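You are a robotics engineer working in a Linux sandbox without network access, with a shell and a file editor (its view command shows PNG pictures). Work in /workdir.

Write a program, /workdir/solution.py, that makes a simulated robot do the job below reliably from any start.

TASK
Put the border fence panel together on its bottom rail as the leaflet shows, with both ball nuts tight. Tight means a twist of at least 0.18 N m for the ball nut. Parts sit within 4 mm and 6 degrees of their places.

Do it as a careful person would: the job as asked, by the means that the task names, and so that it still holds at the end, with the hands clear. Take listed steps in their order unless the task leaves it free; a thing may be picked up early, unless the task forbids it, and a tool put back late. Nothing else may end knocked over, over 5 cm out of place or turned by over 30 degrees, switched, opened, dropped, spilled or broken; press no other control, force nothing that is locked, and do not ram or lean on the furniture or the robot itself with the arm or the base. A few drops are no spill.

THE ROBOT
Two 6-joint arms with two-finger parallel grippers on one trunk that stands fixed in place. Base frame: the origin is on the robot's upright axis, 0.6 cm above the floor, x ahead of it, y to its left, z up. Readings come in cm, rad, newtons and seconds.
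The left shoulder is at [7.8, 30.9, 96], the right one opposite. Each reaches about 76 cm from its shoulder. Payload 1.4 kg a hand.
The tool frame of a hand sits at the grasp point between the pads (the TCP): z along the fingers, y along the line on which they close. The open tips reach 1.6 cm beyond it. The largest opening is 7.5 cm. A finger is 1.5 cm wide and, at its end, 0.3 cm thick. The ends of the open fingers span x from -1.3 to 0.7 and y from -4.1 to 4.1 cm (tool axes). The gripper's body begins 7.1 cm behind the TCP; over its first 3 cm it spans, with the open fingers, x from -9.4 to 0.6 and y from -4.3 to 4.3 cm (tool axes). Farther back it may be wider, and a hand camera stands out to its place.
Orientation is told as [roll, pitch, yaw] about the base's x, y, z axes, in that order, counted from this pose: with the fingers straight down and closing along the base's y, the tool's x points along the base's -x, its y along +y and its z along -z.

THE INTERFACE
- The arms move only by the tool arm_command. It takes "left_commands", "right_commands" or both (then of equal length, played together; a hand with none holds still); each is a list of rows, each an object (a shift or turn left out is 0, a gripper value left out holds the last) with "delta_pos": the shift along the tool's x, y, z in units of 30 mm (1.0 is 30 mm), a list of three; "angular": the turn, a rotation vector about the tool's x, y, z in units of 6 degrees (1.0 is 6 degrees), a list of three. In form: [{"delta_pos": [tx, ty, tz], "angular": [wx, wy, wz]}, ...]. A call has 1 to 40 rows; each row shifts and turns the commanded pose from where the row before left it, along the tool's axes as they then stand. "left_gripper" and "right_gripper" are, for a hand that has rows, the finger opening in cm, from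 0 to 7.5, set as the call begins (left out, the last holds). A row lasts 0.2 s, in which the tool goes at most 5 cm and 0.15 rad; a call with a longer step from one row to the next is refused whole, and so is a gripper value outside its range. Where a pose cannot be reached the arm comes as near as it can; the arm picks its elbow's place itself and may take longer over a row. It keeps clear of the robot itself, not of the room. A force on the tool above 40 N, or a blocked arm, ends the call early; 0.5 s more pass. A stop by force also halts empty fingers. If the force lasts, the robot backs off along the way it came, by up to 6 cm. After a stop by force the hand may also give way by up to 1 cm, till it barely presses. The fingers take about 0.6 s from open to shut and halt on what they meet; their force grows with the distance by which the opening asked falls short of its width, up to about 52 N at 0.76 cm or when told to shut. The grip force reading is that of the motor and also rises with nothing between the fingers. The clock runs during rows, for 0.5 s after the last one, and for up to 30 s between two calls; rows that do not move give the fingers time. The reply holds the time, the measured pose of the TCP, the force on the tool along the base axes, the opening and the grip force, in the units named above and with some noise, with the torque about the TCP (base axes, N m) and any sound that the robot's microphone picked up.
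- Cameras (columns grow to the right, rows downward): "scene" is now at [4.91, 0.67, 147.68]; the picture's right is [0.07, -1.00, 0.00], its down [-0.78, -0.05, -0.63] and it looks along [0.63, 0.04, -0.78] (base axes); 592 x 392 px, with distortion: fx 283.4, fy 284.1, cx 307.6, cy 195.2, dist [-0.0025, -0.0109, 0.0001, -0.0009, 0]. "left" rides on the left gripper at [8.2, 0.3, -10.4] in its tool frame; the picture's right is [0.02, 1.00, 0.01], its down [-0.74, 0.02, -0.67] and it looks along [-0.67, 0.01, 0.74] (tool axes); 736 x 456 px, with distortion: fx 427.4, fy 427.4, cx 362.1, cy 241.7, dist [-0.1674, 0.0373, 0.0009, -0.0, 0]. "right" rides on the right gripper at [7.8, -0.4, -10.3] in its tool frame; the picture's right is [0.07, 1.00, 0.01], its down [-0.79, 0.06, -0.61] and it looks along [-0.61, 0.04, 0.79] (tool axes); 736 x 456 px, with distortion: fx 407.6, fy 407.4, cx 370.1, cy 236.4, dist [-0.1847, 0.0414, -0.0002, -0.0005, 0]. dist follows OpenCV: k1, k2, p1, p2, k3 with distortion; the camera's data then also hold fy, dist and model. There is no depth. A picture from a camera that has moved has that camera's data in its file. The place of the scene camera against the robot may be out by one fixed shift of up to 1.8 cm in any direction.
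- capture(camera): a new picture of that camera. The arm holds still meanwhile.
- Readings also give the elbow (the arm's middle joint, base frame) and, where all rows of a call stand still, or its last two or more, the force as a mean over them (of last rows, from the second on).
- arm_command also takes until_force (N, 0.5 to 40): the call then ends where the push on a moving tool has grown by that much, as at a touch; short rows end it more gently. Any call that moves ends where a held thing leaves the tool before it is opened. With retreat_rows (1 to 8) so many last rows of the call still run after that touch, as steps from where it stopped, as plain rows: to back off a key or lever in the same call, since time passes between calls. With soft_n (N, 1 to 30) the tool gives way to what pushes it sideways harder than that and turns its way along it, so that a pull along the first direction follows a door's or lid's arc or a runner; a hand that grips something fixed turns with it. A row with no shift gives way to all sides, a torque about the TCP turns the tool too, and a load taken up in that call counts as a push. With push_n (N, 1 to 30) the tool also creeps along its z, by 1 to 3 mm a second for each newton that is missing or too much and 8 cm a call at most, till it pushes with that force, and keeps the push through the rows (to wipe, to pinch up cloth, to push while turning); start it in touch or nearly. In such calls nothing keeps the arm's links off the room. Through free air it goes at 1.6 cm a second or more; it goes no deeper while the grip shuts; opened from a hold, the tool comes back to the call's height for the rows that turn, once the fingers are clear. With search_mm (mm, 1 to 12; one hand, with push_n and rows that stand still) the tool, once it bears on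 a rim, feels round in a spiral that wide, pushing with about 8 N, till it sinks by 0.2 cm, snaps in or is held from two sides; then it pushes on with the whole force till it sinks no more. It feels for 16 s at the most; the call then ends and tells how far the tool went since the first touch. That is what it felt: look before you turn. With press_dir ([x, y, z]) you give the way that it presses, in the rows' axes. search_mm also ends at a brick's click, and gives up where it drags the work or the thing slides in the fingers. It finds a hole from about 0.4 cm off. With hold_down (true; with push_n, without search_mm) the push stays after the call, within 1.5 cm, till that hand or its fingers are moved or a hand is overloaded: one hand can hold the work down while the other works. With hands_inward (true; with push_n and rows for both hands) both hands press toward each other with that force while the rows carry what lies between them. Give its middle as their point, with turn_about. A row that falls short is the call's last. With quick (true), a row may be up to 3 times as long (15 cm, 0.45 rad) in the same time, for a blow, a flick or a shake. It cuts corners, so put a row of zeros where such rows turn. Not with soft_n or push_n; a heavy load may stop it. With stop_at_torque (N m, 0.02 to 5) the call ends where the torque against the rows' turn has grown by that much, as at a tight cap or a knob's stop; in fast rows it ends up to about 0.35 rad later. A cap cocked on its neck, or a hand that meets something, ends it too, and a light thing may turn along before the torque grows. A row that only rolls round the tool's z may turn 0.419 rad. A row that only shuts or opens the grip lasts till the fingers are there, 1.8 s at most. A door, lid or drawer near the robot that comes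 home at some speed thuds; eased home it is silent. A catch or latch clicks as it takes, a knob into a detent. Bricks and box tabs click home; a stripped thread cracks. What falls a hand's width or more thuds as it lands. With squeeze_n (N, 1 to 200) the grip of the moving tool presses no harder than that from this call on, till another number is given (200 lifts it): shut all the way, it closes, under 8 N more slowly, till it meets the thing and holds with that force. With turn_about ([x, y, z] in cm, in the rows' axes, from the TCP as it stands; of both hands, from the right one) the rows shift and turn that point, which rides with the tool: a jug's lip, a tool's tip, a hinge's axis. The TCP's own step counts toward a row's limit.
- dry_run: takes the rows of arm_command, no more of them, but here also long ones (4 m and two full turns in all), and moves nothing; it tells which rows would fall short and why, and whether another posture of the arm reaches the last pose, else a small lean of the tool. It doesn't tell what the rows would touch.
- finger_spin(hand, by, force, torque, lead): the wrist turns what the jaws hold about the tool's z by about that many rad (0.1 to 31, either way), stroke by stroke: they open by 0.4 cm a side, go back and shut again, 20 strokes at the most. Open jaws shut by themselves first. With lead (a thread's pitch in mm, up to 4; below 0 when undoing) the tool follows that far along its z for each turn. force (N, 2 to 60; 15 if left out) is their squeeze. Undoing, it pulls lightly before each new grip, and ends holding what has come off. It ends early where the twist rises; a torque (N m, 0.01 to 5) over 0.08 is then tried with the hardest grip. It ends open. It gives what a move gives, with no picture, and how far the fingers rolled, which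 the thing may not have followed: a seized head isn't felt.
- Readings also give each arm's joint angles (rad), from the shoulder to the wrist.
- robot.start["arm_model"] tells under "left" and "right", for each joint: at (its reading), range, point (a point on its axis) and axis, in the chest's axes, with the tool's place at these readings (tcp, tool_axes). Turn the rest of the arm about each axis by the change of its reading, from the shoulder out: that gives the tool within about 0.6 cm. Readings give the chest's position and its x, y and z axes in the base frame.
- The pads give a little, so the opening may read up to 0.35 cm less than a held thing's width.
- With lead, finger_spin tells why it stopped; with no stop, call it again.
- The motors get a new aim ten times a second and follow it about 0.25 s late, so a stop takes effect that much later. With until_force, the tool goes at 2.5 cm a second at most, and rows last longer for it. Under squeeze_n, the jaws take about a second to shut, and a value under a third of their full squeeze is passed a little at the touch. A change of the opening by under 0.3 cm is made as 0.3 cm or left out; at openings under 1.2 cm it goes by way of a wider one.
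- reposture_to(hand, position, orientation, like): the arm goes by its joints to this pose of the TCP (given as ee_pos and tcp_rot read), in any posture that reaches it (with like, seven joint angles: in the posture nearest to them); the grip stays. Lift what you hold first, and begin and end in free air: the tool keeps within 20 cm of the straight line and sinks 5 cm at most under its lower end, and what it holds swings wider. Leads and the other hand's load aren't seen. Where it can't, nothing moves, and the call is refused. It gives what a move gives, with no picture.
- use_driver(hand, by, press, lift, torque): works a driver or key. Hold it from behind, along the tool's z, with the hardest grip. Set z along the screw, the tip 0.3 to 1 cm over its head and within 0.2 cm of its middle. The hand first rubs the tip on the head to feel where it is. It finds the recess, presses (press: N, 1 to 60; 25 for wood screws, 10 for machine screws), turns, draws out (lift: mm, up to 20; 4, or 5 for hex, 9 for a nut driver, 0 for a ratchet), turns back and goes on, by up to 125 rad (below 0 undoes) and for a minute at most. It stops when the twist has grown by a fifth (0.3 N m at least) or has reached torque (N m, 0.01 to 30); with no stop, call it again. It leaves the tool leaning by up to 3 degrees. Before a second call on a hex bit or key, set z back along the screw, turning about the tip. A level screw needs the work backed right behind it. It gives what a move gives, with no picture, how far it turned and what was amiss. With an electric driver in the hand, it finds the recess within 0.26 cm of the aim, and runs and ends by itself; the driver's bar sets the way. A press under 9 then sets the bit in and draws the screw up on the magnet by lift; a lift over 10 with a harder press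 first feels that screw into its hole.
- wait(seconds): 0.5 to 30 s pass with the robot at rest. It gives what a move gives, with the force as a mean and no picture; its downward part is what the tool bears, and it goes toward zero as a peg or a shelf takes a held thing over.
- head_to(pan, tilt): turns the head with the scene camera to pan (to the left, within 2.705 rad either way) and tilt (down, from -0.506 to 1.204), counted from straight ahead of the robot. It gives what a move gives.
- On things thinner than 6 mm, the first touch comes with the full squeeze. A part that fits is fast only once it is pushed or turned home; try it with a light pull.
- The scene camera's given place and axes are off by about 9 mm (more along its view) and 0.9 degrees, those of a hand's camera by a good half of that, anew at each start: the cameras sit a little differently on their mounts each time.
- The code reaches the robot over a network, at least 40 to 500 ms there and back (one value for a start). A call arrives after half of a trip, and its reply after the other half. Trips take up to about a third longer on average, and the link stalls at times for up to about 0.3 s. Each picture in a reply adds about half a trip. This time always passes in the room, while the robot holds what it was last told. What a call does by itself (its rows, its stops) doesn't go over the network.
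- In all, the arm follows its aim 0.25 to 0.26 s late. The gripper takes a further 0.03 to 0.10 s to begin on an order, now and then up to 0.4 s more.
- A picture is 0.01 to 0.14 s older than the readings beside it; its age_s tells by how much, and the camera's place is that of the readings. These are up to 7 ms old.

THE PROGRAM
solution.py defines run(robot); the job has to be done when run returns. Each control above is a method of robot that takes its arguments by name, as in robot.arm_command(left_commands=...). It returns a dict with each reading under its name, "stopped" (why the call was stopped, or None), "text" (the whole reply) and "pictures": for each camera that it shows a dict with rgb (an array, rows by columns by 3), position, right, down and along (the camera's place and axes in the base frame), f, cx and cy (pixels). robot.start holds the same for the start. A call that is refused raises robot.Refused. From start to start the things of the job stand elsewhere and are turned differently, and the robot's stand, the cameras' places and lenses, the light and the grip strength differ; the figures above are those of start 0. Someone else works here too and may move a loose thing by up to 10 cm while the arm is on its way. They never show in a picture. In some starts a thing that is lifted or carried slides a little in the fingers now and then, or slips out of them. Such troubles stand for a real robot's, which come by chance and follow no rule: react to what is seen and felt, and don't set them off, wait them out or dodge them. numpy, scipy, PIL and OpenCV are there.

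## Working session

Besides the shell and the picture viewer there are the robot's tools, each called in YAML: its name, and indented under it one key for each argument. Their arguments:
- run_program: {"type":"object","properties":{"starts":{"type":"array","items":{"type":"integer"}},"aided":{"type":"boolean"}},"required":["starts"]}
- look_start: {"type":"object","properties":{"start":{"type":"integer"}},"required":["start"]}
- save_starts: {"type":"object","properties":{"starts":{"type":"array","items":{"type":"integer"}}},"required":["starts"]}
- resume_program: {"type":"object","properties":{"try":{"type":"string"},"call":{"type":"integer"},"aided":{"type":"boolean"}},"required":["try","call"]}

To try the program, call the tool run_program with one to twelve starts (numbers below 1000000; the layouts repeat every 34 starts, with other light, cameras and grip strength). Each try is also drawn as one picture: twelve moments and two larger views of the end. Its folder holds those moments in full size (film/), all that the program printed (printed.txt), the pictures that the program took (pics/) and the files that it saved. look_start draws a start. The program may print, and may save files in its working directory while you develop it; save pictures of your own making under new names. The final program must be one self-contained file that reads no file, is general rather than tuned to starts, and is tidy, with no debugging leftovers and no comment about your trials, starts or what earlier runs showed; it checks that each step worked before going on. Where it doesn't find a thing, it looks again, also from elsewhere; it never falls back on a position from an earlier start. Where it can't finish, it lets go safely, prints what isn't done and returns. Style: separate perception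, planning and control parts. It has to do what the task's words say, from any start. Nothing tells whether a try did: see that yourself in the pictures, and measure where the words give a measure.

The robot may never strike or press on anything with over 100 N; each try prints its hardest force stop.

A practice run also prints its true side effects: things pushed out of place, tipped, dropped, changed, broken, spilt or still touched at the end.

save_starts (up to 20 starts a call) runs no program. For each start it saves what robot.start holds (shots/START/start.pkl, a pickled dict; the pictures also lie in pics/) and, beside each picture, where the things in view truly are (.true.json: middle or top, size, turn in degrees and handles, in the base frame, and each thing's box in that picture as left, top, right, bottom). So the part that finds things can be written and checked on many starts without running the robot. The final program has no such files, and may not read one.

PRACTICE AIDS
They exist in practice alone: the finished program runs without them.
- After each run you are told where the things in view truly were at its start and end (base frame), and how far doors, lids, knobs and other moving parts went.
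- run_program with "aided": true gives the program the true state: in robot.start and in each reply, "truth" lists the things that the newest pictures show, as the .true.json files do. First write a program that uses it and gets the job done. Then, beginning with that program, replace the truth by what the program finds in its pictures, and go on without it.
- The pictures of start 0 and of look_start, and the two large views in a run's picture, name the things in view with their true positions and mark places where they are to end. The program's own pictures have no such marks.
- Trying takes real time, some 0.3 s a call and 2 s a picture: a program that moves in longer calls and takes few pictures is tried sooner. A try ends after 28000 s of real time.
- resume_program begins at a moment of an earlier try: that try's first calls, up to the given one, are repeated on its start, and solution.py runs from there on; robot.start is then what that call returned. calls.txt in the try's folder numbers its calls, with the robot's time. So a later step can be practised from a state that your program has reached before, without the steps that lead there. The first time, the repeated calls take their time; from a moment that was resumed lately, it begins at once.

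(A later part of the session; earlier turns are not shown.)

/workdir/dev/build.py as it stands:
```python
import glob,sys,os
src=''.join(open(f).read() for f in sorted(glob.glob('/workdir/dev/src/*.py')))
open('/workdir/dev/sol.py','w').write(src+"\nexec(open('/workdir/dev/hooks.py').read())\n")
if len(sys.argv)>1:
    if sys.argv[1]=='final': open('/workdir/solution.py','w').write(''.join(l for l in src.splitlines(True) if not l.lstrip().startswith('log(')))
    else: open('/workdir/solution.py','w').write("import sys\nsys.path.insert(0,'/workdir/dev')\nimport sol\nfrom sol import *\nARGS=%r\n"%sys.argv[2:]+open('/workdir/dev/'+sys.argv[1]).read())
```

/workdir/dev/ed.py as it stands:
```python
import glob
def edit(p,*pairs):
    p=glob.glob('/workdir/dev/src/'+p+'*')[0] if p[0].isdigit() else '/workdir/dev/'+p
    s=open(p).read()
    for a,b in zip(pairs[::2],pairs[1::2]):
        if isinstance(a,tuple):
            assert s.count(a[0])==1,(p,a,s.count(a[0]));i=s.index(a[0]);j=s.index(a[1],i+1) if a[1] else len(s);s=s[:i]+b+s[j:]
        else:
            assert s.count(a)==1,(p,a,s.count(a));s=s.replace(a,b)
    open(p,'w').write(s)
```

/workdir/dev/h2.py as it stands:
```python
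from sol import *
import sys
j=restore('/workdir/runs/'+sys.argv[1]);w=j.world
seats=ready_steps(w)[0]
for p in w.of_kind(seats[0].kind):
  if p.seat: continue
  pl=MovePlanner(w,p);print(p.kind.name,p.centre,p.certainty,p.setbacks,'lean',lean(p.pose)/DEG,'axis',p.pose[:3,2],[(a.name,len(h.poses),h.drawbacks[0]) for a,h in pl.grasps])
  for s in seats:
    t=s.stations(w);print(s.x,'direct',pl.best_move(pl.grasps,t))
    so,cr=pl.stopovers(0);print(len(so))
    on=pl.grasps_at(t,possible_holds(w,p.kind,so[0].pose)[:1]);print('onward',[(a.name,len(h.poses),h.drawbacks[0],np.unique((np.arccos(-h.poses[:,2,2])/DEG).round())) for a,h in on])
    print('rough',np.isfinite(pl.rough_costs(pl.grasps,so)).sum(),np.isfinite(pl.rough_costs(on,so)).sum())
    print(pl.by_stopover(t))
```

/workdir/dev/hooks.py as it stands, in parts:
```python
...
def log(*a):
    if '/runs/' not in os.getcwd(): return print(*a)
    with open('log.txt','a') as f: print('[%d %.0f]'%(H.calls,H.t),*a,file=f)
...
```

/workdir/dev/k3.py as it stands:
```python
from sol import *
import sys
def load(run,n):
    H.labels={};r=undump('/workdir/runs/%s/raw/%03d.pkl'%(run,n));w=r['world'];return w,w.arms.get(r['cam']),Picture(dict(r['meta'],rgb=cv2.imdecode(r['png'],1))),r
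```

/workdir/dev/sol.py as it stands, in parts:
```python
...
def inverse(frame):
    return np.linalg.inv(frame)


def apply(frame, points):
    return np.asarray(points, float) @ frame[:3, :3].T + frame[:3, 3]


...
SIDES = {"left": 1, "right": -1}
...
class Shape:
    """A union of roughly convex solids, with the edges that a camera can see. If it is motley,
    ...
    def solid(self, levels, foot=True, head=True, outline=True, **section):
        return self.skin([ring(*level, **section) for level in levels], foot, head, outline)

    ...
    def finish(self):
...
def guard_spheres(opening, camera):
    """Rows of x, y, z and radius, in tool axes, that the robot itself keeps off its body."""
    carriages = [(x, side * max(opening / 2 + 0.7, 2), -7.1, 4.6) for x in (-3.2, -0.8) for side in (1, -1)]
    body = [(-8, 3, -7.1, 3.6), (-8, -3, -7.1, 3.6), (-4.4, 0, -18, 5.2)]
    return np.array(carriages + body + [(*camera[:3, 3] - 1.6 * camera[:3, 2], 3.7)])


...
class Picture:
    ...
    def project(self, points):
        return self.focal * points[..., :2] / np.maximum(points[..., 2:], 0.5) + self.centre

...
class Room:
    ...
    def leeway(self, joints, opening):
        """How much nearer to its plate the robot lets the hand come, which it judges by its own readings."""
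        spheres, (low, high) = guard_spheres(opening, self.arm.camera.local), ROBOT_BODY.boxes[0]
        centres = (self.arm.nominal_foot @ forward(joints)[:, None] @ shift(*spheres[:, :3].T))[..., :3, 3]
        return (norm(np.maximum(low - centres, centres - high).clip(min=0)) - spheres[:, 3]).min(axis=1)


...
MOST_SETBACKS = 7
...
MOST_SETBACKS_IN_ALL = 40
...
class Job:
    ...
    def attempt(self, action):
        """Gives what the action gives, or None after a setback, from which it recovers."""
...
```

```bash
cd /workdir/dev && export OMP_NUM_THREADS=1; python3 - <<'E'
from ed import edit
edit('10',('def guard_spheres','# Link number'),'''def guard_spheres(opening, camera):
    """Rows of x, y, z and radius, in tool axes, that the robot itself keeps off its body."""
    fingers = np.array([(-0.5, -0.6, -0.1, 2.9), (-0.8, 0.6, -5.2, 3.2), (-7.7, 0.8, -6.4, 3.1)]) + (0, opening / 2, 0, 0)
    half = np.r_[fingers, [(0, 3.9, -6.3, 2.0), (-8.4, 3.5, -6.1, 2.5), (-4.3, 1.0, -6.3, 5.0)]]
    return np.r_[half, half * (1, -1, 1, 1), [(-4.2, 0, -16.6, 4.3), (*camera[:3, 3] - 1.6 * camera[:3, 2], 2.6)]]


# The plate on which the arms stand, and the mast of the head.
ROBOT_BODY = Shape().solid([(70, 17.8, 42.3), (85.5, 17.8, 42.3)], x=-2.5).solid([(85.5, 9.5, 12), (140, 9.5, 12)], x=-2.5)
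ROBOT_BODY.finish()

''')
edit('50','np.array([(6, 30 * side, 94, 6.0) for side in SIDES.values()])','np.array([(6, 30 * side, z, 6.0) for side in SIDES.values() for z in (88, 94)])',
'0.3 + self.leeway(joints, opening) / 2','0.15 + self.leeway(joints, opening) / 2','0.25 + self.leeway(joints, opening) / 2','self.leeway(joints, opening) / 2')
E
python3 build.py; python3 p4.py | head -3; python3 - <<'E'
from k3 import *
ims=[]
for r in ('052_start57','052_start56'):
    w,a,pic,_=load(r,22 if 0 else [int(l.split()[3]) for l in open('../runs/%s/log.txt'%r) if ' scene ' in l][2])
    im=np.ascontiguousarray(cv2.resize(pic.rgb[...,::-1].clip(0,255).astype(np.uint8),None,fx=1.3,fy=1.3));im=(255*(im/255)**.6).astype(np.uint8)
    P=np.array([(0,42.3,85.5),(15.3,42.3,85.5),(15.3,-42.3,85.5),(0,-42.3,85.5)])
    cv2.polylines(im,[(1.3*pic.project(apply(inverse(w.head.pose),P))).astype(np.int32)],False,(0,255,255));ims.append(cv2.resize(im,(760,500)))
cv2.imwrite('/workdir/tmp/a.png',np.hstack(ims))
E
python3 h2.py 052_start57/ck_662.pkl 2>&1 | head -1 | cut -c1-400
```

```text
1462 138 {}
old [-2.58 -1.33 -0.35 -0.09  0.09  0.43  0.84]
0 158 [-2.34 -0.94 -0.34 -0.07  0.28]
ball nut [ 19.61 -40.33  76.36] 2 0 lean 79.24004132774802 axis [-0.95  0.24  0.19] [('right', 1, np.float64(5.087127775112516)), ('right', 6, np.float64(4.704691878785672))]Traceback (most recent call last):
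  File "/workdir/dev/p4.py", line 24, in <module>
    cv2.circle(im,(int(20+9*abs(y)),int(350-50*g)),2,cols[int(k)],-1)
                                                     ~~~~^^^^^^^^
IndexError: list index out of range
```

View /workdir/tmp/a.png

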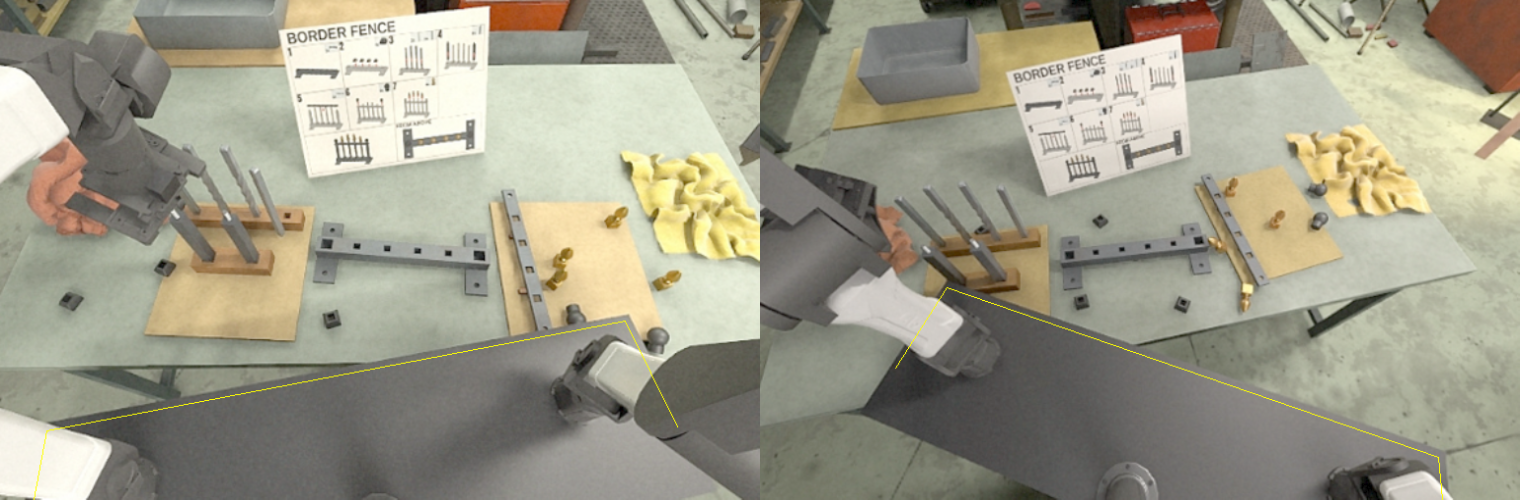

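```bash
cd /workdir/dev && export OMP_NUM_THREADS=1; python3 - <<'E'
from ed import edit
edit('10',('    fingers = np.array([(-0.5','# Link number'),'''    fingers = np.array([(-0.5, -0.6, -0.1, 2.5), (-0.8, 0.6, -5.2, 2.8), (-7.7, 0.8, -6.4, 2.7)]) + (0, opening / 2, 0, 0)
    half = np.r_[fingers, [(0, 3.9, -6.3, 1.6), (-8.4, 3.5, -6.1, 2.1), (-4.3, 1.0, -6.3, 4.6)]]
    return np.r_[half, half * (1, -1, 1, 1), [(-4.2, 0, -16.6, 3.9), (*camera[:3, 3] - 1.6 * camera[:3, 2], 2.2)]]


# The plate on which the arms stand, and the mast of the head.
ROBOT_BODY = Shape().solid([(70, 18.2, 42.8), (86, 18.2, 42.8)], x=-2.5).solid([(86, 9.5, 12), (140, 9.5, 12)], x=-2.5).finish()

''')
edit('80','MOST_SETBACKS_IN_ALL = 40','MOST_STEPS = 130',
'''        """With no move in sight: searches for what is missing, and has a new look at what is wanted next."""''',
'''        """With no move in sight: searches for what is missing, and gives what is wanted next a new look and a new chance."""''',
'''            if part.is_loose and part in world.parts:
''','''            if part.is_loose and part in world.parts:
                part.setbacks = min(part.setbacks, MOST_SETBACKS / 2)
''',
'''            while self.setbacks < MOST_SETBACKS_IN_ALL and self.attempt(self.step) is not False:
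                pass
''','''            for _ in range(MOST_STEPS):
                if self.attempt(self.step) is False:
                    break
''')
E
python3 build.py; grep -n "setbacks" src/*.py | cut -c1-170; grep -E "MOVE|SETBACK|PUT|PANEL|!!" ../runs/052_start62/log.txt | grep -E "SETB|nut" | cut -c1-170
```

```text
src/30_belief.py:74:        self.kind, self.shape, self.seat, self.setbacks, self.haunts = kind, kind.shape, None, 0, []
src/30_belief.py:548:        evidence, margin = best.evidence, (0.06 + 0.02 * nut.setbacks * nut.is_loose) * best.length
src/40_finder.py:391:                heir.setbacks = part.setbacks
src/52_moves.py:292:            costs = self.costs(arm, stations, holds).min(axis=0) + random.uniform(0, self.part.setbacks, len(holds.poses))
src/53_order.py:70:        if part.kind in (NUT, FINIAL) and part.setbacks < MOST_SETBACKS / 2:
src/53_order.py:87:    loose = [part for part in world.parts if part.is_loose and part.certainty == SURE and part.setbacks < MOST_SETBACKS]
src/65_eyes.py:61:                    part.setbacks += 1
src/80_job.py:15:        self.setbacks, self.idle_steps, self.may_skip = 0, 0, False
src/80_job.py:125:                part.setbacks = min(part.setbacks, MOST_SETBACKS / 2)
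src/80_job.py:132:        move.part.setbacks += 0.25 * (not move.target.seat)
src/80_job.py:144:        seats = [seat for seat in self.bound_for if is_ready(world, seat) and part.setbacks < MOST_SETBACKS]
src/80_job.py:155:            if self.part and self.part.setbacks < MOST_SETBACKS:
src/80_job.py:184:            self.setbacks += 1
src/80_job.py:186:                self.part.setbacks += 1
[47 117] SETBACK the bottom rail is not to be seen where it was
[199 416] MOVE SHOVE ball nut right [69.07 -4.46 75.16] cost 8.4 hold [-1.65  2.22 -0.56] tilt 67 open 1.3 [66.57  5.26 74.77]
[260 536] SETBACK the plain picket is not in the fingers
[562 1008] MOVE ball nut right [ 70.56 -32.58  76.  ] cost 1.5 hold [0.29 0.15 2.52] tilt 126 open 4.9 [35.64 -0.67 74.63]
[575 1036] MOVE ball nut right [ 70.39 -32.61  79.27] cost 1.1 hold [0.07 0.06 2.39] tilt 125 open 4.3 [34.68 -0.7  74.63]
[585 1061] PUT ball nut None no truth
[586 1061] MOVE ball nut left [36.05  1.04 75.14] cost 0.3 hold [0.34 0.2  2.8 ] tilt 83 open 4.9 -14.0
[599 1087] MOVE ball nut left [36.05  1.11 78.6 ] cost 0.1 hold [0.37 0.2  2.83] tilt 83 open 4.3 -14.0
[613 1113] PUT ball nut (-14.0, np.float64(0.58)) true [-14.05  -0.07  20.98] yaw -19 tilt 0 | believed [-14.12  -0.03  20.98] yaw -37.4 lean 0.7
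[760 1408] MOVE ball nut left [64.7   4.82 75.07] cost 11.1 hold [-0.22 -0.44  2.64] tilt 59 open 4.2 [39.76 -2.98 74.63]
[775 1436] MOVE ball nut left [64.89  4.42 78.85] cost 2.5 hold [-0.29 -0.38  2.97] tilt 60 open 4.3 [39.61  4.12 74.63]
[778 1451] SETBACK the ball nut points another way
[779 1455] MOVE ball nut left [39.61  1.99 79.95] cost 1.8 hold [-0.28 -0.42  2.54] tilt 109 open 4.3 [36.23  5.61 76.62]
[782 1466] SETBACK the ball nut points another way
[783 1470] MOVE ball nut left [34.17  6.96 79.36] cost 1.0 hold [-0.27 -0.16  3.17] tilt 31 open 4.3 [27.   46.   73.52]
[794 1490] PUT ball nut None no truth
[795 1490] MOVE ball nut left [26.68 45.4  75.1 ] cost 2.9 hold [ 0.13 -0.31  2.96] tilt 58 open 4.9 [ 43.16 -10.81  74.63]
[806 1514] MOVE ball nut left [26.33 44.86 78.42] cost 2.3 hold [ 0.13 -0.29  2.88] tilt 58 open 4.3 [43.64 -2.4  74.63]
[818 1538] PUT ball nut None no truth
[819 1538] MOVE ball nut right [41.52 -1.51 75.09] cost 0.9 hold [ 0.1  -0.35  2.91] tilt 66 open 4.9 14.0
[834 1569] SETBACK the ball nut is not in the fingers
[849 1616] MOVE ball nut right [42.59 -2.1  75.02] cost 0.1 hold [-0.32  0.    2.99] tilt 53 open 4.9 14.0
[861 1631] MOVE ball nut right [42.34 -2.34 78.26] cost 0.0 hold [-0.24 -0.01  2.76] tilt 54 open 4.3 14.0
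[881 1672] SETBACK the ball nut points another way
[882 1675] MOVE ball nut right [ 57.84 -11.88  97.36] cost 1.4 hold [-0.51  0.15  2.54] tilt 86 open 4.3 14.0
[885 1679] SETBACK the ball nut points another way
[886 1684] MOVE ball nut right [ 57.94 -11.89  98.26] cost 1.0 hold [-0.3  -0.02  2.75] tilt 52 open 4.3 [41.   -4.   73.52]
[890 1696] SETBACK the ball nut points another way
[891 1700] MOVE ball nut right [41.15 -4.55 80.39] cost 1.0 hold [-0.06  0.04  2.81] tilt 34 open 4.3 [35.   23.   74.45]
[903 1717] PUT ball nut None no truth
[904 1717] MOVE ball nut right [35.03 22.79 76.63] cost 0.5 hold [-0.26 -0.13  3.02] tilt 46 open 4.9 14.0
[914 1733] MOVE ball nut right [35.11 22.67 79.92] cost 0.0 hold [-0.18 -0.08  3.03] tilt 48 open 4.3 14.0
[924 1760] SETBACK the ball nut points another way
[925 1763] MOVE ball nut right [ 58.24 -12.25  98.05] cost 2.0 hold [-0.15 -0.38  2.78] tilt 95 open 4.3 [42.4  -6.43 74.56]
[928 1772] SETBACK the ball nut points another way
[929 1776] MOVE ball nut right [40.92 -4.86 80.38] cost 1.0 hold [-0.21 -0.11  3.02] tilt 51 open 4.3 [ 51.   -55.    73.53]
[940 1794] PUT ball nut None no truth
[941 1794] MOVE ball nut right [ 51.25 -54.96  75.9 ] cost 0.2 hold [-0.16 -0.2   3.05] tilt 40 open 4.9 14.0
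[954 1808] MOVE ball nut right [ 51.06 -54.81  79.22] cost 0.0 hold [0.05 0.02 3.05] tilt 40 open 4.3 14.0
[970 1841] PUT ball nut (14.0, np.float64(0.67)) no truth
```

```bash
cd /workdir/dev; ls; wc -l src/*; cat build.py; cat e7.py
```

```text
J
L
R
S
__pycache__
a1.py
a2.py
a3.py
a4.py
a5.py
a6.py
a7.py
base.py
build.py
crop.py
d1.py
d2.py
draw.py
e1.py
e10.py
e11.py
e12.py
e13.py
e14.py
e15.py
e16.py
e2.py
e3.py
e4.py
e5.py
e6.py
e7.py
e8.py
e9.py
ed.py
f1.py
f2.py
f3.py
g1.py
g2.py
g3.py
g4.py
g5.py
g6.py
h1.py
h10.py
h11.py
h2.py
h3.py
h4.py
h5.py
h6.py
h7.py
h8.py
h9.py
hooks.py
k1.py
k2.py
k3.py
lay.py
m1.py
m2.py
m3.py
m4.py
m5.py
m6.py
m7.py
m8.py
n1.py
n2.py
n3.py
n4.py
n5.py
n6.py
p1.py
p2.py
p3.py
p4.py
p5.py
rawlib.py
sh2.py
sh3.py
sheet.py
sol.py
sol_v1.py
src
src_v1
src_v2
src_v3
src_v4
src_v5
src_v6
src_v7
src_v8
t.py
t1.py
t11.py
t12.py
t13.py
t2.py
t3.py
t4.py
t5.py
t6.py
t7.py
t8.py
t9.py
vis0.py
   474 src/10_model.py
   272 src/20_outline.py
   597 src/30_belief.py
   398 src/40_finder.py
   162 src/50_plan.py
   422 src/52_moves.py
    92 src/53_order.py
   154 src/55_views.py
   209 src/60_driver.py
   107 src/65_eyes.py
   398 src/70_skills.py
   216 src/80_job.py
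  3501 total
import glob,sys,os
src=''.join(open(f).read() for f in sorted(glob.glob('/workdir/dev/src/*.py')))
open('/workdir/dev/sol.py','w').write(src+"\nexec(open('/workdir/dev/hooks.py').read())\n")
if len(sys.argv)>1:
    if sys.argv[1]=='final': open('/workdir/solution.py','w').write(''.join(l for l in src.splitlines(True) if not l.lstrip().startswith('log(')))
    else: open('/workdir/solution.py','w').write("import sys\nsys.path.insert(0,'/workdir/dev')\nimport sol\nfrom sol import *\nARGS=%r\n"%sys.argv[2:]+open('/workdir/dev/'+sys.argv[1]).read())
import traceback
def run(robot):
    robot=Spy(robot);stop=ARGS[0];most=int(ARGS[1])
    if len(ARGS)>2:
        j=restore('/workdir/runs/'+[a for a in ARGS[2].split(',') if 'start%d/'%start_no() in a][0]);H.world=j.world
        for k,v in dict(part=None,bound_for=(),idle_steps=0).items(): j.__dict__.setdefault(k,v)
        j.setbacks=0
        if len(ARGS)>3: exec(ARGS[3],dict(globals(),j=j,w=j.world))
    else:
        j=Job(robot);H.world=j.world
        if not any(j.attempt(j.prepare) for _ in range(3)): return
        H.world=j.world;checkpoint(j,'prepared')
        if start_no()%34<22: log('AUDIT',audit(j.world,saved_truth(start_no()%34)))
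    w=j.world
    try:
      while not (open_seats(w) and stop in open_seats(w)[0].kind.name) and j.setbacks<most and j.idle_steps<3 and j.attempt(j.step) is not False:
        checkpoint(j,'')
      checkpoint(j,'end')
      j.stand_clear()
      if stop=='none': j.report()
    except Exception: log(traceback.format_exc())
    flush_overlay()
```

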